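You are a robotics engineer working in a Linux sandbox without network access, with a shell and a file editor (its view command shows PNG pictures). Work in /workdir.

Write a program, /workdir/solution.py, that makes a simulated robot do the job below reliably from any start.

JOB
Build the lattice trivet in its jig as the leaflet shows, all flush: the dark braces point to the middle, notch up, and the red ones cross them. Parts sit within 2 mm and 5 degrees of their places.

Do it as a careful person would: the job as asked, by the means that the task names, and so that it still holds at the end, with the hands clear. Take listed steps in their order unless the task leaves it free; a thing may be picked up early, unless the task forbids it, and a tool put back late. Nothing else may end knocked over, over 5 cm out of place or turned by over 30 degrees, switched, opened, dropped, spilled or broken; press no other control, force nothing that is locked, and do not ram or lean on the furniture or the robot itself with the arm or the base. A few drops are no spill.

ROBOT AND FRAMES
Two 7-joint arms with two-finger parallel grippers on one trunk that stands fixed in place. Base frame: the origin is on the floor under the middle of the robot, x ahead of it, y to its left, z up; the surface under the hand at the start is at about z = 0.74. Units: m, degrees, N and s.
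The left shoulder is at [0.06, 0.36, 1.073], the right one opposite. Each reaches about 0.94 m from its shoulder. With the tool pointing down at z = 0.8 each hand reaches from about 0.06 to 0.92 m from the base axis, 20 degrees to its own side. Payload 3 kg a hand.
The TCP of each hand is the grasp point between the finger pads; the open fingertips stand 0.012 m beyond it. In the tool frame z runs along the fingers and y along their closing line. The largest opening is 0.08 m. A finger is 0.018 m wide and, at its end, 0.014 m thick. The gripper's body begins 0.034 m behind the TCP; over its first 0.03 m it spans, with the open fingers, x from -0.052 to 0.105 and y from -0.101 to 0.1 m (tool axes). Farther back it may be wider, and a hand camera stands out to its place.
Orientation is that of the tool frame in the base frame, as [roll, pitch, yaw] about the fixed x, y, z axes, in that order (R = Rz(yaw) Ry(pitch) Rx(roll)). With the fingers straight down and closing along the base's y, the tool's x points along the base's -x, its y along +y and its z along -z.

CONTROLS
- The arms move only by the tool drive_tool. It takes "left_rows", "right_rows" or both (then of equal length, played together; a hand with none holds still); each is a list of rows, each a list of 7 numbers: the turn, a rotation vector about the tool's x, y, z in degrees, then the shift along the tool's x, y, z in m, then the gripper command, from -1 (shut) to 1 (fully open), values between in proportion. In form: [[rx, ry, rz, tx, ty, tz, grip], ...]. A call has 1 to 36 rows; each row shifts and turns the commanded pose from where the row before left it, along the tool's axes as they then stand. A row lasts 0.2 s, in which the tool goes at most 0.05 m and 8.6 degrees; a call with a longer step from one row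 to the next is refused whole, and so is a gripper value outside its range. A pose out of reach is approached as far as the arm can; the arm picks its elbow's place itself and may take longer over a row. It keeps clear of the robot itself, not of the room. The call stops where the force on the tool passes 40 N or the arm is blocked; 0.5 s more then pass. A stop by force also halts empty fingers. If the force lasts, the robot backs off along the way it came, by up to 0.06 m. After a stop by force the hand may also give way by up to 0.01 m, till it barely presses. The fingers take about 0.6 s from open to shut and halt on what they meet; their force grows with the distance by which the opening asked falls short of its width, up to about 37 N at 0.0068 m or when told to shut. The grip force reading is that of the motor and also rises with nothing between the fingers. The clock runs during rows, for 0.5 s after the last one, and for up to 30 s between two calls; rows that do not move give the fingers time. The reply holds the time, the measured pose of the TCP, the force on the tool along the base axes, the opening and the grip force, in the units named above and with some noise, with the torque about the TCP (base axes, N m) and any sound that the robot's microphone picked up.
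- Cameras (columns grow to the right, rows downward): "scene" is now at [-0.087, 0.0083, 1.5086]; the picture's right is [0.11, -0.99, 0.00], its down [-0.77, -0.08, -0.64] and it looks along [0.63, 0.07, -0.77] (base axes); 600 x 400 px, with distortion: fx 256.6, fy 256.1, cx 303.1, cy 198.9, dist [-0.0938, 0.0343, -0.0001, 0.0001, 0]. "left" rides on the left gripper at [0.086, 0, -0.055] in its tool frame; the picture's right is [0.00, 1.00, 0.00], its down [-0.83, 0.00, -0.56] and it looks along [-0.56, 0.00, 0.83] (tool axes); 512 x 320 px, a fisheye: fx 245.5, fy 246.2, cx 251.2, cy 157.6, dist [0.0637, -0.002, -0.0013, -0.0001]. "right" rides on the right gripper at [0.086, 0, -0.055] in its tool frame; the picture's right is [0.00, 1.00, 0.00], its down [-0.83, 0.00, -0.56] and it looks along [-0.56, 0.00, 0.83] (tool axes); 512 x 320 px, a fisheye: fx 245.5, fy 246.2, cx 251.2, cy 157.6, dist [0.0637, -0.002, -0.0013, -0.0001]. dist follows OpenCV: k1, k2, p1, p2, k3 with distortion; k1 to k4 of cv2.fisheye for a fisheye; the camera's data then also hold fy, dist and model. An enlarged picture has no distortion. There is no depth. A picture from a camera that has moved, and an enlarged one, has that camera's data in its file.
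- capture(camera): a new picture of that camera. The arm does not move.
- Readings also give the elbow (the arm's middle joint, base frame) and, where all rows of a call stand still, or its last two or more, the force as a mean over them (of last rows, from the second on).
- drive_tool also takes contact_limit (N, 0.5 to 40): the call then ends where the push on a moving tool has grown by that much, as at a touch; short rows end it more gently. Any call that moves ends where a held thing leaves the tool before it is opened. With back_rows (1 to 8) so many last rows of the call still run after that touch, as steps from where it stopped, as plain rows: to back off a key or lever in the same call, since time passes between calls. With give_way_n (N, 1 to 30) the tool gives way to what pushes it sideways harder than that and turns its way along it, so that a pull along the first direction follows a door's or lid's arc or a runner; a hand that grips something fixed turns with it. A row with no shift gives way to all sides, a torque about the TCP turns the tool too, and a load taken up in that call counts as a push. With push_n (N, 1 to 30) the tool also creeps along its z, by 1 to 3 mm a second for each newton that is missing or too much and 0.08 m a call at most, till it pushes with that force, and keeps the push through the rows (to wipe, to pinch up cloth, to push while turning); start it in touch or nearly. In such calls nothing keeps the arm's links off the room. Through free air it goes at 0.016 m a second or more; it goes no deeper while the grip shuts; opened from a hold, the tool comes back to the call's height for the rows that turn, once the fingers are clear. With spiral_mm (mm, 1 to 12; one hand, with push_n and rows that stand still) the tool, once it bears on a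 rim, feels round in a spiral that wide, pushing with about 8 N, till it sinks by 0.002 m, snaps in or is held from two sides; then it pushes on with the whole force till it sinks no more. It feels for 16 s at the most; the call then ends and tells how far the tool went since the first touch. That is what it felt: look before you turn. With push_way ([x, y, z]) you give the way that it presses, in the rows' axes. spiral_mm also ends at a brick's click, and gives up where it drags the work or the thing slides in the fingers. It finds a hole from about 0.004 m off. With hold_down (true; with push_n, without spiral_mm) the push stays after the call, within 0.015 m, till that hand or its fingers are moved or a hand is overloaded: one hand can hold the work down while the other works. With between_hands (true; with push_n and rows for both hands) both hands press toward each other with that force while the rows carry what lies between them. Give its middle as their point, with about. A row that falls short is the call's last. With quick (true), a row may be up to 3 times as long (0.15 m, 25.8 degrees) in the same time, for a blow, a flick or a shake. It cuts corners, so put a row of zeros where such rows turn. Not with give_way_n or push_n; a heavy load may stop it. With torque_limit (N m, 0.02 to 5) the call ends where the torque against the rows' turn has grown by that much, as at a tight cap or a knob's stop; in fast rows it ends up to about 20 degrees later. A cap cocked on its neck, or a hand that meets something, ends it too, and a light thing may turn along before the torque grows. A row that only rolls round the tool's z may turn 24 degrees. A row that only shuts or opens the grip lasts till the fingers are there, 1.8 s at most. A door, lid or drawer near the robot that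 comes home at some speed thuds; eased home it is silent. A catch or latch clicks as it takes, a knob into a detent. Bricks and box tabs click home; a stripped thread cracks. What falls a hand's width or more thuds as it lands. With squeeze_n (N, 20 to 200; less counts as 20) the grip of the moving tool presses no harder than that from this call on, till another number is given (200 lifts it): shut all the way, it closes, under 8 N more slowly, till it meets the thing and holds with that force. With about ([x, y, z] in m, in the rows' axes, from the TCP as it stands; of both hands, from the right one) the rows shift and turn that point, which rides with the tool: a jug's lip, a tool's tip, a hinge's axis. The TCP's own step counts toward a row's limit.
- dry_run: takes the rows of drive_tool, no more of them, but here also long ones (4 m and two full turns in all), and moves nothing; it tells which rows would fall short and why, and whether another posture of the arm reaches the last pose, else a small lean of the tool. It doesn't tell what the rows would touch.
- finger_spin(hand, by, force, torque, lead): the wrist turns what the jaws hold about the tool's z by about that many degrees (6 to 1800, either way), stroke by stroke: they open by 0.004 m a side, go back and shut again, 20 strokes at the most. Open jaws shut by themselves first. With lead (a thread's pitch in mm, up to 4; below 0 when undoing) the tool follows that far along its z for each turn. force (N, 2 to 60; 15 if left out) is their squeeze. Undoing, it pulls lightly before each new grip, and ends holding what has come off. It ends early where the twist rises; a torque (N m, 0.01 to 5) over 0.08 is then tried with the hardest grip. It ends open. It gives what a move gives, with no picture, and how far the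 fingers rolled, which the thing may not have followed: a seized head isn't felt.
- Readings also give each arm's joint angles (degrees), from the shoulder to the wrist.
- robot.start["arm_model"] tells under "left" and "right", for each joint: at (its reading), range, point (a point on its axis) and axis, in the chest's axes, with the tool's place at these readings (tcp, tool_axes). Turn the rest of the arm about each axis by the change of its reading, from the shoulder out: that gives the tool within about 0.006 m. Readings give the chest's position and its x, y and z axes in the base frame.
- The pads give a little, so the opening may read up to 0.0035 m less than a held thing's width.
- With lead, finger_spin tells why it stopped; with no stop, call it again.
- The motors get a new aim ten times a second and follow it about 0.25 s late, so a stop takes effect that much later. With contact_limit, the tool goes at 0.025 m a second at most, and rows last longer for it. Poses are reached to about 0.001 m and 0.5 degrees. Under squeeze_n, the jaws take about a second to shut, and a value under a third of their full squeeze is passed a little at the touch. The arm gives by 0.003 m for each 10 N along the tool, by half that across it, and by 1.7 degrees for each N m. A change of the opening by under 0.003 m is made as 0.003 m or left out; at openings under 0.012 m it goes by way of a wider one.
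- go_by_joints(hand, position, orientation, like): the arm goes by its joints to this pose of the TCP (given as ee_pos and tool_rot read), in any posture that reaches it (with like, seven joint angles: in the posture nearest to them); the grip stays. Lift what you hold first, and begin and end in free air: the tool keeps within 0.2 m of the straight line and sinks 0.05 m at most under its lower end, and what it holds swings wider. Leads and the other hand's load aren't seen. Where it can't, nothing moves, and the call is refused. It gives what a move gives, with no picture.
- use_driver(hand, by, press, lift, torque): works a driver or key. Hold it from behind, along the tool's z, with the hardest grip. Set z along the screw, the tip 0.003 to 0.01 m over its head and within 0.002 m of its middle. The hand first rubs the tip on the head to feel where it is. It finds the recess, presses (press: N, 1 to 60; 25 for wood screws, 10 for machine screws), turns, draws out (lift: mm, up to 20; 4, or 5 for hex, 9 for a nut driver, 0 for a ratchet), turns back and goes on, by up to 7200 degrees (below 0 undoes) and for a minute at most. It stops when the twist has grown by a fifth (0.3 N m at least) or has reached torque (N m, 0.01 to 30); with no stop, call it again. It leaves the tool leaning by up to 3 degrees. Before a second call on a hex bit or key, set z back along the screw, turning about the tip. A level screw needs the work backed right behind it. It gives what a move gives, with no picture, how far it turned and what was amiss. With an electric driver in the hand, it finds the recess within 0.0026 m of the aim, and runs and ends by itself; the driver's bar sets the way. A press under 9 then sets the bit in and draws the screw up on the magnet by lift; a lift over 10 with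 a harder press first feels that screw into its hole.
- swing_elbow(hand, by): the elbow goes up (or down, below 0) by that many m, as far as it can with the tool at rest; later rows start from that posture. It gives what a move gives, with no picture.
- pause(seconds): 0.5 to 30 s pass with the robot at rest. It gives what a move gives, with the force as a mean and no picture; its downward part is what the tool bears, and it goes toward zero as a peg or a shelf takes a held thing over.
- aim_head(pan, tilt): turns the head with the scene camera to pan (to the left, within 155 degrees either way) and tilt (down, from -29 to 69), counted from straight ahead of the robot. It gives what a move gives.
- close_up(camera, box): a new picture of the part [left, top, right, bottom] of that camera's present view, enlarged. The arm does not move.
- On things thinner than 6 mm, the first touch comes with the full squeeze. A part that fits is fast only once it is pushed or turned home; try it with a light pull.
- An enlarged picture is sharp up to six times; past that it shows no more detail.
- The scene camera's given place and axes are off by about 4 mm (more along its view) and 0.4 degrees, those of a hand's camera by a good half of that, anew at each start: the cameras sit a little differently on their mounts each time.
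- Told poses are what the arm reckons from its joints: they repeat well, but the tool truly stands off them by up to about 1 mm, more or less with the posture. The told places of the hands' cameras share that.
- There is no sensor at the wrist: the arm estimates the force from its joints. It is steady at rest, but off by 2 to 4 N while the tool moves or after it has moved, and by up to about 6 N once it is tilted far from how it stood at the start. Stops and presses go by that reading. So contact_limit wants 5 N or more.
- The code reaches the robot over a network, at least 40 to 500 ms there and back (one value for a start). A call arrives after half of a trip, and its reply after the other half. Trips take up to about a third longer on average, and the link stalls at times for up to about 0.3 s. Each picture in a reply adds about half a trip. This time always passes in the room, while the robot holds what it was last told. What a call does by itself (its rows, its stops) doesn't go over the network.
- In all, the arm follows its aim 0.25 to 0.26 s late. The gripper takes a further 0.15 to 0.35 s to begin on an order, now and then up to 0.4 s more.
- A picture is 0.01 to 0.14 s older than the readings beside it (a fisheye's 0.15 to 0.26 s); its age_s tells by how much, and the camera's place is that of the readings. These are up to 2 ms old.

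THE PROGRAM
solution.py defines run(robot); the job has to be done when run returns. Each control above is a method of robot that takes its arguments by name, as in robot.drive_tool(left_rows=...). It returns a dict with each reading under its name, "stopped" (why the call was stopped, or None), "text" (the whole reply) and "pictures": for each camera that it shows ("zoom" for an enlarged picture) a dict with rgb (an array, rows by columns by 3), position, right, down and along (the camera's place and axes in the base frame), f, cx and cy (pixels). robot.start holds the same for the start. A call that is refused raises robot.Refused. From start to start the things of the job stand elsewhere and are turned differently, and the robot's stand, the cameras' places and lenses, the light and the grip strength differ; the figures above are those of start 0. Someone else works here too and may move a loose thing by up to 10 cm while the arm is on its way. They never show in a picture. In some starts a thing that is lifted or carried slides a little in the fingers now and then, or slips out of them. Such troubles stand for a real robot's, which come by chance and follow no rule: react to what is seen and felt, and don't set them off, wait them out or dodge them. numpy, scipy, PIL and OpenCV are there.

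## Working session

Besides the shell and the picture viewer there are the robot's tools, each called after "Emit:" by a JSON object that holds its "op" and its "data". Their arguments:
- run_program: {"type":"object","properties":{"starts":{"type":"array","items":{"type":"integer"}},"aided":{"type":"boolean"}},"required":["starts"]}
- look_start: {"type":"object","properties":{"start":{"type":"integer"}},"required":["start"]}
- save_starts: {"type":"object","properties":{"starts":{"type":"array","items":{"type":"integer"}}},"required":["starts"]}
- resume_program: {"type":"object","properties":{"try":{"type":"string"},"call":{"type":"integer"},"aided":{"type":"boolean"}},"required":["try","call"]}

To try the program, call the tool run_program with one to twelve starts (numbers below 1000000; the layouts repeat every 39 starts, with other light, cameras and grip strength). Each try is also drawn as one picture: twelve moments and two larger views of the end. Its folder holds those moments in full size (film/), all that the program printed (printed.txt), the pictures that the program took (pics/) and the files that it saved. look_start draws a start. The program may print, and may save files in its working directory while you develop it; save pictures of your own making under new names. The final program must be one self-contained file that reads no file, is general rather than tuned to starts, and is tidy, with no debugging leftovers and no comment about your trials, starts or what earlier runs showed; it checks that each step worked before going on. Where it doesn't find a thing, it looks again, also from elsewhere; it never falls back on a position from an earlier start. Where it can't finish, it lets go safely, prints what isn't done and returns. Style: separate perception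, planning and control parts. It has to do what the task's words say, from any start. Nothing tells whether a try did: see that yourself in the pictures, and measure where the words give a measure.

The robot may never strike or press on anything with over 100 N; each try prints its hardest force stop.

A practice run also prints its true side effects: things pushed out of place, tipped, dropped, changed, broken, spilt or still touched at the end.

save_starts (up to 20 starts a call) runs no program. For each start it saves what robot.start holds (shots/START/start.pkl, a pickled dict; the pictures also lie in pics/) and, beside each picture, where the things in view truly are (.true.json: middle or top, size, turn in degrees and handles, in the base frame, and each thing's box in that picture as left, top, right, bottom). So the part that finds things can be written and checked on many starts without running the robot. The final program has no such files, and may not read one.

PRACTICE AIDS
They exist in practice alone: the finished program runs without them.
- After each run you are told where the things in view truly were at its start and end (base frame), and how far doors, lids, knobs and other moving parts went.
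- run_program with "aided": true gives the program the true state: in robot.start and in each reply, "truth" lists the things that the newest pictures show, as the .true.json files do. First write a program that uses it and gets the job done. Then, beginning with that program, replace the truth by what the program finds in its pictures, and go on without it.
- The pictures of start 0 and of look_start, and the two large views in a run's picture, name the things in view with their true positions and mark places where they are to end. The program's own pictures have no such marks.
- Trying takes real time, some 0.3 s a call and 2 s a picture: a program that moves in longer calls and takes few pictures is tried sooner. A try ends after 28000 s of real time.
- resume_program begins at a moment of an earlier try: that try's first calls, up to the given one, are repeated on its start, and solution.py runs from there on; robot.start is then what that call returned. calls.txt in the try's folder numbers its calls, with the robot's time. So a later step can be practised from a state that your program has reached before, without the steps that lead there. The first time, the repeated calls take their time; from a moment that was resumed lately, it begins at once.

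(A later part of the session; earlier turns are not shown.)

```bash
cd /workdir; cat src/f_builder.py
```

```text
# ------------------------------------------------------------------------------------------------
# Control: the job
# ------------------------------------------------------------------------------------------------

PUSH, FLUSH, ENTERED = 15, 1.6 * MM, 2.5 * MM
PATIENCE = 14
ROUGHLY = (1, 1, 1, 0.6, 0.6, 0.6)
EXACTLY = {INTO_SLOTS: (0.6, 0.25, 0.8, 0.5, 0.3, 0.2), INTO_NOTCHES: (0.35, 0.35, 1, 0.4, 0.3, 0.13),
           INTO_CORNERS: (0.4, 0.3, 0.6, 0.5, 0.5, 0.3)}


class Insertion:
    """Brings a held part into its place by sight and touch."""

    def __init__(self, scene, arm, place, goal):
        self.scene, self.arm, self.place = scene, arm, place
        self.seat, self.first_hold = inv(scene.lattice.pose) @ goal, arm.load.local
        self.gripped_end = -1 if inv(arm.load.local)[0, 3] < 0 else 1
        self.home = self.ways = None

    def sight(self):
        """Looks, and works out the tool's readings with the part seated and on the two ways in."""
        scene, arm = self.scene, self.arm
        view, tool = arm.look()
        arm.load.local, share = scene.measure_hold(view, tool, arm.load)
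        offset, goal, grasp = tool.parent.pose @ inv(tool.pose), scene.lattice.pose @ self.seat, inv(arm.load.local)
        self.home = offset @ goal @ grasp
        self.ways = {end: offset @ entry_poses(goal, self.place, end) @ grasp for end in (1, -1)}
        return share

    def check_hold(self):
        """Looks, and gives up on a part that has slid so far that it has to be gripped anew."""
        arm, kind = self.arm, self.place.kind
        share = self.sight()
        slide = untwist(arm.load.local @ inv(self.first_hold))
        # An upper bar shows no notches, so only a small slide of it can be measured well.
        limit = 1.5 if self.place.way is INTO_NOTCHES else 6
        if share < SEEN or np.abs(slide).max() > limit or np.isinf(release_height(self.scene, kind, self.home)[0]):
            raise Setback(f"the {kind.name} has slid in the fingers")

    def heights(self):
        """How far the two ends of the part are above their seats."""
        load = self.arm.load
        ends = apply(load.local, load.spine[[0, -1]])
        return (apply(self.arm.pose, ends) - apply(self.home, ends))[:, 2]

    def way_left(self):
        return self.arm.pose[2, 3] - self.home[2, 3]

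    def line_up(self, attempt):
        """Puts the part exactly over its place, and returns the way in. Tries take the usable ways in turn."""
        arm, place = self.arm, self.place
        self.check_hold()
        costs = {end: strain(arm.side, self.ways[end]).max()
                 for end in ((self.gripped_end,) if place.kind is BAR else (1, -1))}
        usable = [end for end in sorted(costs, key=costs.get) if np.isfinite(costs[end])]
        if not usable:
            raise Setback(f"{place.name} is out of reach")
        end = usable[attempt % len(usable)]
        drop = max(arm.aim[2, 3] - self.ways[end][0][2, 3], 0.005)
        arm.move(lifted(self.ways[end][0], drop))
        if arm.lower(drop) and arm.pose[2, 3] > self.ways[end][0][2, 3] + 2 * MM:
            raise Setback(f"something lies over {place.name}")
        self.check_hold()
        arm.land(self.ways[end][0], EXACTLY[place.way])
        return self.ways[end] @ inv(self.ways[end][0]) @ arm.aim

    def enter(self, way):
        """Takes the part along its way in; says whether it has entered."""
        arm, place = self.arm, self.place
        if not arm.drive(way[1:3], contact_limit=TOUCH):
            return False
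        arm.drive(way[3:], contact_limit=PUSH)
        if place.kind is not BAR:
            self.sight()
            return self.heights().max() < place.entry - ENTERED
        arm.lower(self.way_left() + 3 * MM)
        self.sight()
        for _ in range(3):
            if self.heights().max() > FLUSH:
                self.weave()
        return self.way_left() < 3.5 * MM

    def weave(self):
        """Swings a bar about its gripped end while pressing, so that the other end drops in."""
        arm = self.arm
        pivot = Part(BAR, arm.aim @ arm.load.local).spot @ turn(yaw=90 - 90 * self.gripped_end) @ shift(BAR.length / 2)
        arm.rub(weaving(arm.aim, pivot, (2.5, 0) if self.place.way is INTO_SLOTS else (0, 1.2), 1.5), 12)
        self.sight()

    def run(self):
        """Leaves the part in its place, as deep as the fingers can follow it."""
        arm = self.arm
        for attempt in range(4):
            way = self.line_up(attempt)
            if self.enter(way):
                break
            arm.move(lifted(way[0], 8 * MM))
        else:
            raise Setback(f"{self.place.name} does not go in")
        short = release_height(self.scene, self.place.kind, self.home)[1]
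        arm.lower(self.way_left() + (-short if short else 6 * MM), PUSH)
        arm.release(RELEASE_PLAY)


class Workshop:
    """The two arms and the head: moves them about the scene, and keeps the scene up to date."""

    def __init__(self, robot):
        self.arms = {side: Arm(robot, side) for side in SIDES}
        self.head = Head(robot)
        self.scene = None

    def travel(self, arm, goal):
        path = route(self.scene, arm.side, arm.aim, goal, arm.points)
        if path is None:
            arm.goal = goal
            raise Setback(f"the {arm.side} hand has no free way")
        arm.follow(path)

    def rise(self, arm):
        arm.move(aloft(self.scene, arm.aim, arm.points))

    def park(self, arm):
        if not arm.is_resting:
            self.rise(arm)
            self.travel(arm, arm.rest)
        if arm.is_wound:
            arm.unwind()

    def engage(self, side, opening):
        """The empty arm of that side, ready to move, with the other one out of its way."""
        arm = self.arms[side]
        self.park(self.arms[OTHER[side]])
        if arm.is_wound:
            self.park(arm)
        arm.asked_opening = opening
        return arm

    def starts(self):
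        return {side: arm.aim for side, arm in self.arms.items()}

    def prepare(self, pan):
        """Finds the jig and its surroundings, and brings the three cameras to agree on it."""
        for arm in self.arms.values():
            arm.move(lifted(arm.aim, max(arm.rest[2, 3] - arm.aim[2, 3], 0)))
            arm.unwind()
        view = self.head.look(pan)
        jig = find_jig(view, TABLE_HEIGHT)
        if not jig:
            raise Setback("the jig is not to be seen")
        self.scene, seen = Scene(jig), jig.pose
        self.find_surroundings(view)
        right, left = (self.calibrate(side) for side in SIDES)
        jig.local = right @ twist(untwist(inv(right) @ left) / 2)
        view.camera.local = inv(view.camera.parent.pose) @ jig.pose @ inv(seen) @ view.camera.pose
        self.scene.align(view, view.camera, HEAD_DOUBT)
        self.head.mount_error = view.camera.local
        self.find_surroundings(view)
        self.scene.find_loose_parts(view, self.scene.middle, self.scene.half_size)

    def find_surroundings(self, view):
        scene = self.scene
        scene.find_table(view)
        scene.leaflet = find_leaflet(view, scene.table, scene.jig) or scene.leaflet
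        if not scene.leaflet:
            raise Setback("the leaflet is not to be seen")

    def calibrate(self, side):
        """Finds where the camera sits on the hand, from three sides and a touch; returns the jig's pose."""
        arm, jig, inward = self.engage(side, 0.08), Frame(self.scene.jig.pose, solid=JIG), -SIDES[side]
        looks = []
        for x, y, z, yaw in ((-0.03, -0.07, 0.17, 90), (-0.12, -0.03, 0.17, 0), (-0.07, -0.05, 0.08, 40)):
            self.travel(arm, self.scene.jig.pose @ shift(x, y * inward, z) @ turn(180, 0, 180 + yaw * inward))
            looks.append(arm.look())
        views, tools = zip(*looks)
        search(views[0], jig, [jig], jig, nudges(span(26, 2), span(26, 2), span(9, 3)), blur=3)
        fit(views[:1], [jig], [jig], {jig: level(5, 2, height=5)}, reaches=(8, 5))
        mounts = tuple(view.camera for view in views)
        doubts = {mounts: (2, 2, 5, 0.3, 0.3, 0.3), **{tool: (0.3, 0.3, 0.3, 0.06, 0.06, 0.06) for tool in tools}}
        fit(views, [jig], [jig], {jig: level(5, 1, height=5), **doubts}, reaches=(12, 8, 4))
        arm.set_opening(0)
        floor = lifted(arm.aim, jig.pose[2, 3] + FINGERTIP * MM - arm.aim[2, 3])
        arm.move(lifted(floor, 0.02))
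        touched = arm.lower(0.04)
        sink = shift(z=arm.pose[2, 3] - floor[2, 3])
        arm.move(lifted(floor, CARRY_HEIGHT))
        for frame in (jig, *mounts):
            frame.local = inv(frame.pose @ inv(frame.local)) @ sink @ frame.pose
        fit(views, [jig], [jig], {jig: level(3, 1), **doubts}, reaches=(5, 3, 2))
        if not touched or min(support(view, jig, [jig]) for view in views) < SEEN:
            raise Setback(f"the {side} camera does not agree on the jig")
        arm.mount.local = mounts[0].local
        return jig.pose

    def look_around(self, pan):
        """Clears the hands, and returns the head's view."""
        for arm in self.arms.values():
            self.park(arm)
        view = self.head.look(pan)
        self.scene.align(view, view.camera, HEAD_DOUBT)
        return view

    def look_down(self, pose):
        """Looks for the parts round a point of the table with a hand camera."""
        scene = self.scene
        spot = shift(*pose[:2, 3], scene.table[2, 3])
        look = plan_looking(scene, self.starts(), spot)
        if look:
            arm = self.engage(look.side, 0.08)
            self.travel(arm, look.tool)
            view, tool = arm.look()
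            scene.align(view, tool, ARM_DOUBT)
            scene.find_loose_parts(view, spot, (0.3, 0.3), inspecting=True)

    def look_for_missing(self):
        """Looks down on the jig and then all over the table, until every part is accounted for."""
        scene = self.scene
        spots = scene.middle @ nudges(x=(-200, 120), y=span(330, 330))
        for spot in [scene.table, *sorted(spots, key=lambda spot: norm(spot - scene.table))]:
            if any(map(scene.missing, KINDS)):
                self.look_down(spot)

    def inspect(self, arm, carry):
        """Goes over a loose part and measures it with the hand camera; says whether the carry still suits."""
        scene, part = self.scene, carry.part
        self.travel(arm, lifted(part.spot @ carry.pick, CARRY_HEIGHT))
        stance = part.stance
        seen, share = scene.settle(arm.look()[0], part.kind, around(part.spot, part.kind), [stance], without=part)
        part.inspected = share > SEEN
        if not part.inspected:
            raise Setback(f"a {part.kind.name} is not where it was")
        part.local = seen.pose
        return part.stance == stance and np.isfinite(with_pick(scene, carry).cost)

    def pick_up(self, carry):
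        """Looks at the part, grips and lifts it. Returns the arm, or None if what it sees calls for another plan."""
        arm, part = self.engage(carry.side, carry.opening), carry.part
        if not self.inspect(arm, carry):
            return None
        pick = part.spot @ carry.pick
        arm.asked_opening = with_pick(self.scene, carry).opening
        arm.move(lifted(pick, 0.03))
        arm.land(lifted(pick, 0.02), ROUGHLY)
        arm.lower(arm.pose[2, 3] - pick[2, 3])
        if arm.pose[2, 3] > pick[2, 3] + 2.5 * MM:
            raise Setback(f"the fingers met something beside a {part.kind.name}")
        arm.grip(part.kind, twist(untwist(inv(arm.pose) @ pick) * (1, 0, 1, 0, 1, 0)) @ carry.hold)
        self.scene.loose.remove(part)
        self.rise(arm)
        return arm

    def carry_over(self, arm, goal):
        self.travel(arm, aloft(self.scene, goal @ inv(arm.load.local), arm.points))

    def look_at_load(self, arm):
        """Measures the hold, and says whether that worked."""
        hold, share = self.scene.measure_hold(*arm.look(), arm.load)
        if share > SEEN:
            arm.load.local = hold
        return share > SEEN

    def put_down(self, arm, goal):
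        """Stands the held part on the table at goal and lets go."""
        self.carry_over(arm, goal)
        self.look_at_load(arm)
        arm.move(lifted(goal @ inv(arm.load.local), 0.02))
        self.let_go(arm, 0.03)

    def let_go(self, arm, depth):
        arm.lower(depth)
        kind, stance = arm.load.kind, Part(arm.load.kind, arm.pose @ arm.load.local).stance
        pose = arm.pose @ arm.load.local
        spot = shift(*pose[:2, 3], self.scene.table[2, 3]) @ turn(yaw=heading(pose))
        self.scene.loose.append(Part(kind, spot @ resting(kind, stance)))
        arm.release(2 * RELEASE_PLAY)
        self.rise(arm)

    def put_away(self, arm, suits=None):
        """Stands the held part on a free spot, if possible one where it suits."""
        self.rise(arm)
        carry = Carry(0, arm.side, arm.load, None, None, arm.load.local, None)
        for wish in (suits, None):
            goal = with_spot(self.scene, carry, arm.aim, free_spots(self.scene, arm.load.kind), wish).goal
            if goal is not None:
                return self.put_down(arm, goal)
        raise Setback(f"there is no room for a {arm.load.kind.name}")

    def hand_over(self, giver, carry):
        """Lets the other hand take the held part, and returns that arm."""
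        kind, taker = giver.load.kind, self.arms[OTHER[giver.side]]
        self.carry_over(giver, carry.goal)
        if not self.look_at_load(giver):
            raise Setback(f"the {kind.name} has slid in the fingers")
        giver.move(carry.goal @ inv(giver.load.local))
        grip = giver.pose @ giver.load.local @ inv(carry.next_hold)
        taker.asked_opening = held_width(kind, carry.next_hold) + 0.014
        self.travel(taker, grip @ shift(z=-0.12))
        try:
            taker.move(grip @ shift(z=-0.025))
            taker.land(grip @ shift(z=-0.025), ROUGHLY)
            taker.feel((grip - taker.pose)[:3, 3])
            if taker.is_off(grip, 3, 2):
                raise Setback(f"the hands did not meet on a {kind.name}")
            giver.set_opening(0)
            taker.grip(kind, carry.next_hold)
            giver.release(0.014)
        finally:
            for arm in (giver, taker):
                if not arm.load:
                    arm.move(arm.aim @ shift(z=-0.12))
        self.park(giver)
        return taker

    def press(self, spot):
        """Presses on a spot with shut fingertips, weaving if need be; says whether they get down to it."""
        press = plan_pressing(self.scene, self.starts(), spot)
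        if not press:
            raise Setback("no hand can press there")
        arm = self.engage(press.side, 0)
        self.travel(arm, lifted(press.tool, 0.022))
        arm.lower(0.03, PUSH)
        if arm.pose[2, 3] - press.tool[2, 3] > FLUSH:
            arm.rub(weaving(arm.aim, spot @ shift(0.1), (0, 2), 1.2), 2 * PUSH)
        proud = arm.pose[2, 3] - press.tool[2, 3]
        self.rise(arm)
        return abs(proud) < FLUSH


class Builder:
    """Looks, plans and moves until each place of the leaflet is filled."""

    def __init__(self, robot):
        self.shop = Workshop(robot)
        self.places = {place.name: place for place in leaflet_steps()}
        self.prepared, self.trouble, self.pressed = False, [], None

    @property
    def scene(self):
        return self.shop.scene

    def open_places(self):
        return [place for name, place in self.places.items() if not self.scene or name not in self.scene.built]

    def put_in(self, arm, goal, place):
        """Puts the held part into its place and presses it home."""
        self.shop.carry_over(arm, goal)
        Insertion(self.scene, arm, place, goal).run()
        part = Part(place.kind, self.scene.lattice.pose @ place.pose)
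        self.scene.loose.append(part)
        self.shop.rise(arm)
        self.press_home(part, place, first_end=-np.sign((inv(part.pose) @ arm.pose)[0, 3]) or 1)

    def press_home(self, part, place, first_end=1):
        """Presses on a part that lies in its place, and counts it as built if it feels flush."""
        scene, self.pressed = self.scene, place
        seated = Part(place.kind, place.pose, scene.lattice)
        for along in (first_end, -first_end) if place.kind is BAR else (0,):
            if not self.shop.press(seated.spot @ shift(along * PITCH * MM, 0, HEIGHT * MM)):
                raise Setback(f"{place.name} is not flush")
        scene.loose.remove(part)
        scene.built[place.name] = seated

    def clear_stray(self, part, place):
        """Presses a part home that has fallen into the open place, or else stands it on the table."""
        ends = apply(inv(self.scene.lattice.pose @ place.pose) @ part.pose, part.spine[[0, -1]])
        in_place = np.abs(np.abs(ends[:, :2]) - part.spine[-1, :2]).max() < 2.5 * MM
        if in_place and (part.kind, part.stance) == (place.kind, place.stance) and self.pressed is not place:
            self.press_home(part, place)
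        elif not self.fetch([part]):
            raise Setback(f"a fallen {part.kind.name} can't be taken")

    def fetch(self, parts, suits=None):
        """Moves one of the parts to a free spot; says whether there was a way to."""
        carry = plan_fetching(self.scene, parts, suits)
        arm = carry and self.shop.pick_up(carry)
        if arm:
            self.shop.put_down(arm, carry.goal)
        return bool(carry)

    def stand_up(self, parts, place):
        """Turns one of the parts toward the stance that the place needs; says whether there was a way to."""
        def suits(part):
            return plan_placing(scene, [part], place) if part.stance == place.stance else turnable(part)

        def turnable(part):
            return plan_turning(scene, [part], place.stance)

        scene, carry = self.scene, plan_turning(self.scene, parts, place.stance)
        if not carry:
            return self.fetch(parts, turnable)
        arm = self.shop.pick_up(carry)
        if arm:
            self.shop.put_away(self.shop.hand_over(arm, carry), suits)
        return True

    def advance(self, place):
        """Takes one step toward filling a place."""
        scene = self.scene
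        strays = [part for part in scene.loose if scene.is_stray(part)]
        if strays:
            return self.clear_stray(max(strays, key=lambda part: part.pose[2, 3]), place)
        parts = [part for part in scene.loose if part.kind is place.kind]
        ready = [part for part in parts if part.stance == place.stance]
        carry = plan_placing(scene, ready, place)
        if carry:
            arm, self.pressed = self.shop.pick_up(carry), None
            return arm and self.put_in(arm, carry.goal, place)
        if self.fetch(ready, lambda part: plan_placing(scene, [part], place)):
            return
        if self.stand_up([part for part in parts if part.stance % 180], place):
            return
        doubtful = [part for part in parts if not part.inspected]
        if doubtful:
            return self.shop.look_down(doubtful[0].pose)
        if scene.missing(place.kind) or not self.stand_up([part for part in parts if part not in ready], place):
            raise Setback(f"no part for {place.name} can be taken")

    def note_trouble(self):
        """Remembers what the arms were heading for, and where they were, when a step went wrong."""
        busy = [arm for arm in self.shop.arms.values() if not arm.is_resting]
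        self.scene.failed_poses += [arm.goal for arm in busy]
        self.trouble = self.trouble or [arm.pose for arm in busy]

    def take_stock(self, pan):
        """Frees the hands, finds the loose parts anew, and checks the built ones."""
        shop, scene = self.shop, self.scene
        for arm in sorted(shop.arms.values(), key=lambda arm: bool(arm.load)):
            if arm.load:
                shop.put_away(arm)
            shop.park(arm)
        view = shop.look_around(pan)
        shop.find_surroundings(view)
        scene.find_loose_parts(view, scene.middle, scene.half_size)
        while self.trouble:
            shop.look_down(self.trouble.pop())
        shop.look_for_missing()
        if not any(map(scene.is_stray, scene.loose)):
            for name in scene.check_built(view):
                scene.loose.append(scene.built.pop(name))
                self.press_home(scene.loose[-1], self.places[name])
            shop.look_for_missing()

    def build(self):
        """Goes on until the trivet stands checked, or too many steps in a row have got it no further."""
        upset, idle, fewest = None, 0, len(self.places)
        while idle < PATIENCE:
            pan, todo = (0, 0, 12, -12)[idle % 4], self.open_places()
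            try:
                if not self.prepared:
                    self.shop.prepare(pan)
                    self.prepared = True
                    self.shop.look_for_missing()
                elif upset or not todo:
                    self.take_stock(pan)
                    if not self.open_places():
                        return None
                else:
                    self.advance(todo[0])
                upset = None
            except Setback as setback:
                upset = setback
                if self.prepared:
                    self.note_trouble()
            idle = 0 if len(self.open_places()) < fewest else idle + 1
            fewest = min(fewest, len(self.open_places()))
        return upset

    def finish(self):
        """Lets go of what the hands hold, and takes them away."""
        for arm in sorted(self.shop.arms.values(), key=lambda arm: bool(arm.load)):
            with contextlib.suppress(Setback):
                if arm.load:
                    self.shop.put_away(arm)
            with contextlib.suppress(Setback):
                if arm.load:
                    self.shop.let_go(arm, 0.2)
                if self.prepared:
                    self.shop.park(arm)


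def run(robot):
    builder = Builder(robot)
    setback = builder.build()
    builder.finish()
    if builder.open_places():
        print("Not done:", ", ".join(place.name for place in builder.open_places()))
    if setback:
        print("Stopped because", setback)
```

```bash
cd /workdir; cat dev/make.py dev/tail.py dev/hooks.py dev/sum.py dev/show.sh dev/replay.py; ls dev runs | head -80
```

```text
import glob,sys
src=''.join(open(f).read() for f in sorted(glob.glob('/workdir/src/[a-y]_*.py')))
if 'final' not in sys.argv:
    hooks=open('/workdir/dev/hooks.py').read()+''.join(open(f).read() for f in sys.argv[1:])
    src+=open('/workdir/dev/tail.py').read().replace('exec(HOOKS)',hooks)
open('/workdir/solution.py','w').write(src); compile(src,'solution.py','exec'); print(len(src.split('\n')),'lines')


# ===== dev harness =====
import pickle, time, traceback, zlib
_log = open("dev.txt", "w")
np.set_printoptions(precision=2, suppress=True, linewidth=220)
def LOG(*a):
    print(*a, file=_log, flush=True)
class Recorder:
    def __init__(self, robot):
        self._robot, self.start, self.Refused, self.n = robot, robot.start, robot.Refused, 0
        self._f = open("rec.pkl", "wb"); pickle.dump(robot.start, self._f)
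    def __getattr__(self, name):
        def call(**kw):
            try:
                r = getattr(self._robot, name)(**kw)
            except self.Refused as e:
                LOG("   REFUSED", name, e); raise
            self.n += 1
            pickle.dump((name, kw, r), self._f); self._f.flush()
            if name == "drive_tool":
                for h in ("left", "right"):
                    if h + "_rows" in kw:
                        t = [l for l in r["text"].split("\n") if ":" not in l[:24] and "joints allow" not in l]
                        LOG(f"      #{self.n} t={r['clock']} {h[0]} n={len(kw[h+'_rows'])}", np.array(r[h + "_ee_pos"]) * 1e3, r[h + "_tool_rot"], "F", r[h + "_wrist_force"], "w", r[h + "_grip_width"], " ".join(t)[:90] or r["stopped"] or "")
            else:
                LOG(f"      #{self.n} {name}", r["text"][:200] if name == "dry_run" else "")
            return r
        return call
def _wrap(owner, name, after):
    old = getattr(owner, name) if isinstance(owner, type) else globals()[name]
    def new(*a, **k):
        r = old(*a, **k); after(r, *a, **k); return r
    setattr(owner, name, new) if isinstance(owner, type) else globals().__setitem__(name, new)
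def _overlay(view, targets, bodies, scale=2):
    im = np.clip((view.rgb - BLACK_LEVEL) * 1.2, 0, 255).astype(np.uint8); im = cv2.resize(im, None, fx=scale, fy=scale, interpolation=cv2.INTER_CUBIC)
    for t in targets:
        o = Outline(view, t, bodies)
        if not len(o.points): continue
        off, cl = o.measure(2.0)
        for p, a, c in zip(o.pixels(), off, cl):
            col = (0, 255, 0) if abs(a) < .7 and c > .3 else (255, 255, 0) if abs(a) < 1.5 and c > .3 else (255, 0, 255)
            q = ((p + .5) * scale - .5) * 16; cv2.circle(im, (int(q[0]), int(q[1])), 14, col, -1, cv2.LINE_AA, 4)
    return im
_state = {}
def _save(tag, view, targets, bodies, scale=2):
    cv2.imwrite(f"o{_state['robot'].n:04d}_{tag}.jpg", _overlay(view, targets, bodies, scale)[..., ::-1], [1, 88])
def _after_fit(r, views, targets, bodies, doubts, **k): _state["fit"] = (views, targets, bodies, doubts)
_wrap(None, "fit", _after_fit)
exec(HOOKS)
_run = run
def run(robot):
    rec = _state["robot"] = Recorder(robot); t = time.time()
    try:
        _run(rec)
    except BaseException:
        LOG(traceback.format_exc()); print(traceback.format_exc()[-300:])
    LOG("real time", time.time() - t)
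def _eul(T): return Rotation.from_matrix(T[:3, :3]).as_euler("xyz", degrees=True).round().astype(int).tolist()
def _desc(s, p): return f"{p.kind.name[0]}{p.stance}{'!' if s.is_stray(p) else ''}{(p.pose[:3 if s.is_stray(p) else 2, 3] * 1e3).round().astype(int).tolist()}{_eul(p.spot) if s.is_stray(p) else round(heading(p.pose))}".replace(" ", "")
def _cal(r, self, side):
    views, targets, bodies, doubts = _state["fit"]; arm = self.arms[side]
    LOG("CAL", arm.side, "mount", untwist(inv(arm.told_mount) @ arm.mount.local), "jig", untwist(r), np.array([support(v, targets[0], bodies) for v in views]))
_wrap(Workshop, "calibrate", _cal)
def _parts(r, s, view, *a, **k):
    LOG("SURVEY", "hand" if k else "head", "leaflet", untwist(inv(s.table) @ s.leaflet.pose)[[0, 1, 5]], "jig %.2f" % support(view, s.jig, s.bodies()), "missing", [s.missing(k) for k in KINDS], " ".join(_desc(s, p) for p in s.loose if view.covers(p) > .5))
    _save("survey", view, s.bodies(), s.bodies(), 1)
_wrap(Scene, "find_loose_parts", _parts)
_old_pick = Workshop.pick_up
def _pick(self, c):
    how = "H" if c.next_hold is not None else "F" if c.goal[2, 3] < self.scene.table[2, 3] + .012 else ""
    LOG("PLAN", _state.get("place"), c.side[0] + how, round(c.cost, 2), _desc(self.scene, c.part), "pick", _eul(c.part.spot @ c.pick), "put", c.goal[:2, 3] * 1e3, _eul(c.goal @ inv(c.hold)), round(c.opening * 1e3))
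    _state["carry"] = c
    return _old_pick(self, c)
Workshop.pick_up = _pick
_old_advance = Builder.advance
def _advance(self, place):
    _state["place"] = place.name
    return _old_advance(self, place)
Builder.advance = _advance
def _settle(r, s, view, kind, spots, likely, without=None):
    if without:
        LOG("  SETTLE", untwist(inv(spots[0]) @ r[0].spot), r[0].stance, round(r[1], 2)); _save("settle", view, [r[0]], s.bodies(without) + [r[0]], 1)
_wrap(Scene, "settle", _settle)
def _hold(r, s, view, tool, load):
    views, targets, bodies, doubts = _state["fit"]; held = targets[0]; c = _state["carry"]
    LOG("  SIGHT h", untwist(r[0] @ inv(c.hold)), "arm", untwist(tool.local)[[0, 1, 2, 5]], "part-goal", untwist(inv(c.goal) @ held.pose), "sup", round(r[1], 2), round(support(view, s.jig, bodies), 2), "lat", untwist(s.lattice.local)[[0, 1, 5]])
    _save("sight", view, targets, bodies, 1)
_wrap(Scene, "measure_hold", _hold)
def _heights(r, self): LOG("  HEIGHTS", self.heights() * 1e3, round(self.way_left() * 1e3, 1))
_wrap(Insertion, "sight", _heights)
def _lined(r, self, attempt): LOG("  LINED", attempt, min((untwist(inv(w[0]) @ self.arm.pose) for w in self.ways.values()), key=norm))
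_wrap(Insertion, "line_up", _lined)
_old_release = Arm.release
def _release(self, play):
    LOG("  RELEASE"); return _old_release(self, play)
Arm.release = _release
def _wig(r, self, *a): LOG("  WIGGLED")
_wrap(Arm, "rub", _wig)
_wrap(Arm, "unwind", lambda r, self: LOG("  UNWOUND", self.side, self.reply[self.side + "_joint angles"], self.pose[:3, 3]))
_wrap(None, "plan_pressing", lambda r, *a: _state.__setitem__("press", r))
_old_rise = Workshop.rise
def _rise(self, arm):
    p = _state.get("press")
    if p and p.side == arm.side and norm((arm.pose - p.tool)[:2, 3]) < .01 and arm.opening < .003:
        LOG("  PRESSED", round((arm.pose - p.tool)[2, 3] * 1e3, 2), p.side, round(p.cost, 1)); _state["press"] = None
    return _old_rise(self, arm)
Workshop.rise = _rise
_old_check = Scene.check_built
def _check(s, view):
    before = set(s.built); sups = np.array([support(view, p, s.bodies()) for p in s.built.values()])
    r = _old_check(s, view); LOG("NOTE check", "proud", r, "gone", sorted(before - set(s.built)), " " * 40, sups); return r
Scene.check_built = _check
_old_init = Setback.__init__
def _setback(self, *a): LOG("SETBACK", *a); _old_init(self, *a)
Setback.__init__ = _setback
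import sys,re,glob
for d in sorted(sum([glob.glob(a) for a in sys.argv[1:]],[])):
    out=[]; 
    try: L=open(d+'/dev.txt').read().split('\n')
    except: continue
    n=''
    for l in L:
        m=re.match(r'\s+#(\d+)',l)
        if m: n=m.group(1)
        if l.startswith('PLAN'):
            w=l.split(); out.append(f' {w[1][0].upper()}{w[3]}{w[4]}')
        elif 'LINED' in l and l.split()[1]!='0': out.append('+')
        elif 'WIGGLED' in l: out.append('w')
        elif 'PRESSED' in l: out.append(f':{float(l.split()[1]):.1f}')
        elif l.startswith('SETBACK'): out.append(f' <#{n} {l[8:60]}>')
        elif l.startswith('Traceback'): out.append(' CRASH')
        elif l.startswith('NOTE'): out.append(' {'+l[5:60]+'}')
        elif l.startswith('real time'): out.append(f' [{float(l.split()[2]):.0f}s]')
    print(d.split('/')[-1],''.join(out))
d=${2:-$(ls -d /workdir/runs/*|tail -1)}; echo $d; sed -n '/^PLAN/,$p' $d/dev.txt | grep -v close_up | grep -E "${1:-.}" | sed 's/np.float64//g; s/array//g; s/  */ /g; s/\[ /[/g' | cut -c1-${W:-200}
"""usage: replay.py RUN_DIR [extra hook files]  -> /tmp/rp/dev.txt"""
import sys,os,pickle,glob,subprocess,shutil
def load(d):
    f=open(d+'/rec.pkl','rb'); start=pickle.load(f); R=[]
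    while True:
        try: R.append(pickle.load(f))
        except EOFError: break
    return start,R
class Fake:
    class Refused(Exception): pass
    def __init__(s,d): s.start,s.R=load(d); s.i=0
    def __getattr__(s,name):
        def call(**kw):
            if s.i>=len(s.R): raise SystemExit('end of record')
            n,k,r=s.R[s.i]
            if n!=name: raise SystemExit(f'diverged at {s.i+1}: {n} vs {name}')
            s.i+=1; return r
        return call
if __name__=='__main__':
    d=os.path.abspath(sys.argv[1])
    src=''.join(open(f).read() for f in sorted(glob.glob('/workdir/src/[a-y]_*.py')))
    src+=open('/workdir/dev/tail.py').read().replace('exec(HOOKS)',open('/workdir/dev/hooks.py').read()+''.join(open(f).read() for f in sys.argv[2:]))
    W=os.environ.get('RP','/tmp/rp'); shutil.rmtree(W,ignore_errors=True); os.makedirs(W); os.chdir(W); open('sol.py','w').write(src)
    g={'__name__':'sol'}; exec(compile(src,W+'/sol.py','exec'),g); g['run'](Fake(d))
dev:
aims.py
collect.py
eng0.py
explore_base.py
hooks.py
layout1.pkl
layout11.pkl
layout12.pkl
layout13.pkl
layout18.pkl
layout19.pkl
layout2.pkl
layout3.pkl
layout5.pkl
layout6.pkl
layout7.pkl
layout8.pkl
lib.py
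make.py
meas.py
mont.py
pics.py
replay.py
show.sh
sub.py
sum.py
tail.py

runs:
001_start0
003_start1
004_start1
005_start1
006_start1
006_start11
006_start12
006_start13
006_start18
006_start19
006_start2
006_start3
006_start5
006_start6
006_start7
006_start8
007_start1
008_start18
009_start18
009_start2
009_start6
010_start18
011_start18
012_start18
013_start18
014_start18
015_start18
016_start18
017_start18
017_start3
018_start0
018_start1
018_start2
018_start3
018_start4
018_start5
018_start6
018_start7
```

```bash
cd /workdir; python3 dev/make.py
```

```text
1851 lines
```

Emit:
{"op": "run_program", "data": {"starts": [1,3]}}

```text
start 1: the program ran to its end; ended at 1321 s after 696 calls; force stops 0; side effects: none; picture: runs/019_start1/film.png
truly, at the start (base frame, m): lattice bar middle [0.443, -0.095, 0.748], turned 93.0 degrees; lattice bar middle [0.664, 0.193, 0.749], turned -1.0 degrees; dark brace middle [0.756, -0.185, 0.748], turned -106.0 degrees; red brace middle [0.585, 0.419, 0.748], turned -10.0 degrees; lattice bar middle [0.501, -0.27, 0.748], turned -90.0 degrees; lattice bar middle [0.654, 0.253, 0.749], turned 0.0 degrees; dark brace middle [0.761, -0.283, 0.748], turned 62.0 degrees; red brace middle [0.523, 0.287, 0.748], turned -16.0 degrees; lattice bar middle [0.672, -0.241, 0.748], turned -115.0 degrees; lattice bar middle [0.801, 0.293, 0.749], turned -1.0 degrees; dark brace middle [0.796, -0.167, 0.748], turned -93.0 degrees; red brace middle [0.79, 0.442, 0.748], turned -19.0 degrees; lattice bar middle [0.574, -0.254, 0.748], turned 93.0 degrees; lattice bar middle [0.692, 0.334, 0.749], turned -8.0 degrees; dark brace middle [0.935, -0.282, 0.748], turned 116.0 degrees; red brace middle [0.776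, 0.389, 0.748], turned -7.0 degrees
truly, at the end (base frame, m):

start 3: the program ran to its end; ended at 1057 s after 560 calls; force stops 0; side effects: none; picture: runs/019_start3/film.png
truly, at the start (base frame, m): lattice bar middle [0.481, -0.367, 0.748], turned 60.0 degrees; lattice bar middle [0.577, 0.152, 0.749], turned -4.0 degrees; dark brace middle [0.687, -0.257, 0.748], turned -89.0 degrees; red brace middle [0.531, 0.403, 0.748], turned -10.0 degrees; lattice bar middle [0.439, -0.03, 0.748], turned 75.0 degrees; lattice bar middle [0.618, 0.193, 0.749], turned 4.0 degrees; dark brace middle [0.707, -0.366, 0.748], turned -91.0 degrees; red brace middle [0.599, 0.327, 0.748], turned -9.0 degrees; lattice bar middle [0.641, -0.299, 0.748], turned -95.0 degrees; lattice bar middle [0.625, 0.244, 0.749], turned -4.0 degrees; dark brace middle [0.727, -0.255, 0.748], turned -78.0 degrees; red brace middle [0.657, 0.382, 0.748], turned 2.0 degrees; lattice bar middle [0.857, -0.426, 0.748], turned -124.0 degrees; lattice bar middle [0.628, 0.281, 0.749], turned -2.0 degrees; dark brace middle [0.742, -0.38, 0.748], turned -76.0 degrees; red brace middle [0.797, 0.3, 0.748], turned -7.0 degrees
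truly, at the end (base frame, m): lattice bar middle [0.718, -0.015, 0.76], turned 90.0 degrees; lattice bar middle [0.625, -0.046, 0.761], turned 0.0 degrees; dark brace middle [0.687, 0.047, 0.76], turned -135.0 degrees; red brace middle [0.531, 0.403, 0.748], turned -10.0 degrees; lattice bar middle [0.656, -0.015, 0.76], turned 90.0 degrees; lattice bar middle [0.625, 0.078, 0.761], turned 0.0 degrees; dark brace middle [0.563, 0.047, 0.76], turned -45.0 degrees; red brace middle [0.599, 0.327, 0.748], turned -9.0 degrees; lattice bar middle [0.594, -0.015, 0.76], turned -90.0 degrees; lattice bar middle [0.625, -0.108, 0.761], turned -180.0 degrees; dark brace middle [0.439, 0.031, 0.743], turned -60.0 degrees; red brace middle [0.657, 0.382, 0.748], turned 2.0 degrees; lattice bar middle [0.532, -0.015, 0.76], turned -90.0 degrees; lattice bar middle [0.625, 0.016, 0.761], turned 0.0 degrees; dark brace middle [0.688, -0.077, 0.76], turned -45.0 degrees; red brace middle [0.797, 0.3, 0.748], turned -7.0 degrees
Not done: dark brace 4, red brace 1, red brace 2, red brace 3, red brace 4
```

```bash
cd /workdir; python3 dev/sum.py 'runs/019*'; W=230 bash dev/show.sh 'SETBACK|SURVEY|PLAN|NOTE|UNWOUND' runs/019_start3
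```

```text
019_start1  L1l:0.8:0.6 L2r:-0.7:-0.8 L3r:-0.9:-0.7 L4rw:-0.7:-0.8 U1l:0.1:0.4 U2l:0.6:0.3 U3l:0.7:0.4 U4l:0.5:0.2 D1r:-2.0 <#310 dark brace 1 is not flush> D1rF <#331 a dark brace is not where it was> D1lF D1l:0.6 D2r:-0.9 D3rF D3r:-0.9 D4rF <#469 the right fingers did not close on a dark brace> {check proud [] gone []                                 } D4rF D4rH D4r:-0.9 R1l:0.8 R2l:0.6 R3l:0.2 R4l+:0.4 {check proud [] gone []                                 } [1908s]
019_start3  L1r:-0.1:0.1 L2r:-0.0:-0.0 L3rw:-0.0:-0.0 L4r:-0.0:-0.0 U1l:-0.3:-0.4 U2l:-0.4:-0.3 U3lw:-0.6:-0.6 U4l:-0.2:-0.3 D1r:-0.2 D2r:0.1 D3r:-0.1 D4r D4r <#404 a dark brace is not in the right hand> {check proud [] gone []                                 } D4rF D4rF <#427 the fingers met something beside a dark brace> {check proud [] gone []                                 } D4rF D4rF D4rH <#469 the left hand has no free way> {check proud [] gone []                                 } D4rH <#502 the left hand has no free way> {check proud [] gone []                                 } D4rH <#535 the left hand has no free way> {check proud [] gone []                                 } [1448s]
runs/019_start3
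PLAN lower bar 1 r 0.27 b0[480,-366]60 pick [-180, 0, -120] put [717.23 -15.48] [180, 0, -90] 24
PLAN lower bar 2 r 0.3 b0[438,-30]75 pick [-180, 0, -105] put [655.23 -15.32] [180, 0, -90] 24
PLAN lower bar 3 r 0.33 b0[639,-300]85 pick [-180, 0, -95] put [593.23 -15.15] [180, 0, -90] 24
PLAN lower bar 4 r 0.43 b0[856,-427]55 pick [-180, 0, -125] put [531.23 -14.98] [180, 0, -90] 24
PLAN upper bar 1 l 0.41 b180[577,151]-4 pick [180, 0, -4] put [624.14 -46.23] [180, 0, 0] 18
PLAN upper bar 2 l 0.33 b180[628,280]-2 pick [180, 0, -2] put [624.95 15.59] [180, 0, 0] 24
PLAN upper bar 3 l 0.95 b180[624,244]-4 pick [180, 0, -4] put [624.44 -108.77] [180, 0, 180] 24
PLAN upper bar 4 l 0.95 b180[617,193]4 pick [180, 0, 4] put [625.16 77.32] [180, 0, 0] 24
PLAN dark brace 1 r 0.36 d0[685,-257]-89 pick [180, 0, -89] put [686.68 46.27] [180, 0, -135] 23
PLAN dark brace 2 r 0.46 d0[741,-381]-76 pick [180, 0, -76] put [686.61 -77.55] [180, 0, -45] 17
PLAN dark brace 3 r 0.36 d0[706,-366]-91 pick [180, 0, -91] put [562.9 46.9] [180, 0, -45] 23
PLAN dark brace 4 r 2.88 d0[726,-256]-78 pick [180, 7, 102] put [562.11 -77.38] [180, 7, -135] 23
PLAN dark brace 4 r 3.62 d0[727,-255]-78 pick [180, 14, 102] put [562.11 -77.38] [-180, 14, -135] 23
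SETBACK a dark brace is not in the right hand
SURVEY head leaflet [169.98 -78.44 -0.24] jig 0.95 missing [0, 0, 0] r180[797,299]-7 r180[599,327]-9 r180[657,381]2 r180[531,402]-10 d270[740,-254]-79
SURVEY hand leaflet [169.98 -78.44 -0.24] jig 0.88 missing [0, 0, 0] d0[744,-252]-80
NOTE check proud [] gone [] [0.94 0.94 0.94 0.95 0.93 0.87 0.8 0.62 0.85 0.87 0.93]
PLAN dark brace 4 rF 3.11 d0[744,-252]-80 pick [180, -12, -50] put [637.54 -269.77] [180, -12, 0] 36
PLAN dark brace 4 rF 3.45 d270[740,-254]-79 pick [180, -24, -64] put [637.54 -269.77] [180, -24, -30] 39
SETBACK the fingers met something beside a dark brace
SURVEY head leaflet [169.92 -77.9 -0.17] jig 0.93 missing [0, 0, 0] r180[797,299]-7 r180[657,381]2 r180[598,326]-9 r180[531,401]-10 d270[740,-253]-80
SURVEY hand leaflet [169.92 -77.9 -0.17] jig 0.86 missing [0, 0, 0] d90[740,-254]-80
NOTE check proud [] gone [] [0.96 0.97 0.97 0.97 0.94 0.88 0.84 0.61 0.88 0.77 0.91]
PLAN dark brace 4 rF 3.39 d90[740,-254]-80 pick [180, -24, -65] put [637.54 -269.77] [180, -24, -30] 39
PLAN dark brace 4 rF 3.48 d270[740,-253]-79 pick [180, -24, -64] put [637.54 -269.77] [180, -24, -30] 39
PLAN dark brace 4 rH 1.33 d270[637,-270]-30 pick [180, 20, -30] put [450. 0.] [-133, 14, 14] 33
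SETBACK the left hand has no free way
SURVEY head leaflet [171.72 -77.64 0.07] jig 0.93 missing [0, 0, 0] r180[797,299]-7 r180[657,381]2 r180[598,326]-9 r180[531,401]-10 d270[437,30]-60
SURVEY hand leaflet [171.72 -77.64 0.07] jig 0.97 missing [0, 0, 0] d270[437,31]-60
NOTE check proud [] gone [] [0.97 0.97 0.98 0.96 0.95 0.88 0.87 0.62 0.9 0.82 0.89]
PLAN dark brace 4 rH 1.23 d270[437,31]-60 pick [180, 20, -60] put [450. 0.] [-133, 14, 14] 33
SETBACK the left hand has no free way
SURVEY head leaflet [171.1 -77.88 0.02] jig 0.93 missing [0, 0, 0] r180[797,298]-7 r180[657,380]2 r180[599,326]-9 r180[532,401]-10 d270[438,33]-60
SURVEY hand leaflet [171.1 -77.88 0.02] jig 0.97 missing [0, 0, 0] d270[438,34]-60
NOTE check proud [] gone [] [0.98 0.98 0.99 0.98 0.96 0.94 0.87 0.79 0.94 0.85 0.9 ]
PLAN dark brace 4 rH 1.18 d270[438,34]-60 pick [180, 20, -60] put [450. 0.] [-133, 14, 14] 33
SETBACK the left hand has no free way
SURVEY head leaflet [171.54 -77.89 -0.02] jig 0.93 missing [0, 0, 0] r180[797,299]-7 r180[599,326]-9 r180[658,381]2 r180[532,401]-10 d270[438,31]-60
SURVEY hand leaflet [171.54 -77.89 -0.02] jig 0.97 missing [0, 0, 0] d180[436,28]-60
NOTE check proud [] gone [] [0.98 0.98 0.98 0.98 0.96 0.91 0.88 0.64 0.91 0.83 0.94]
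```

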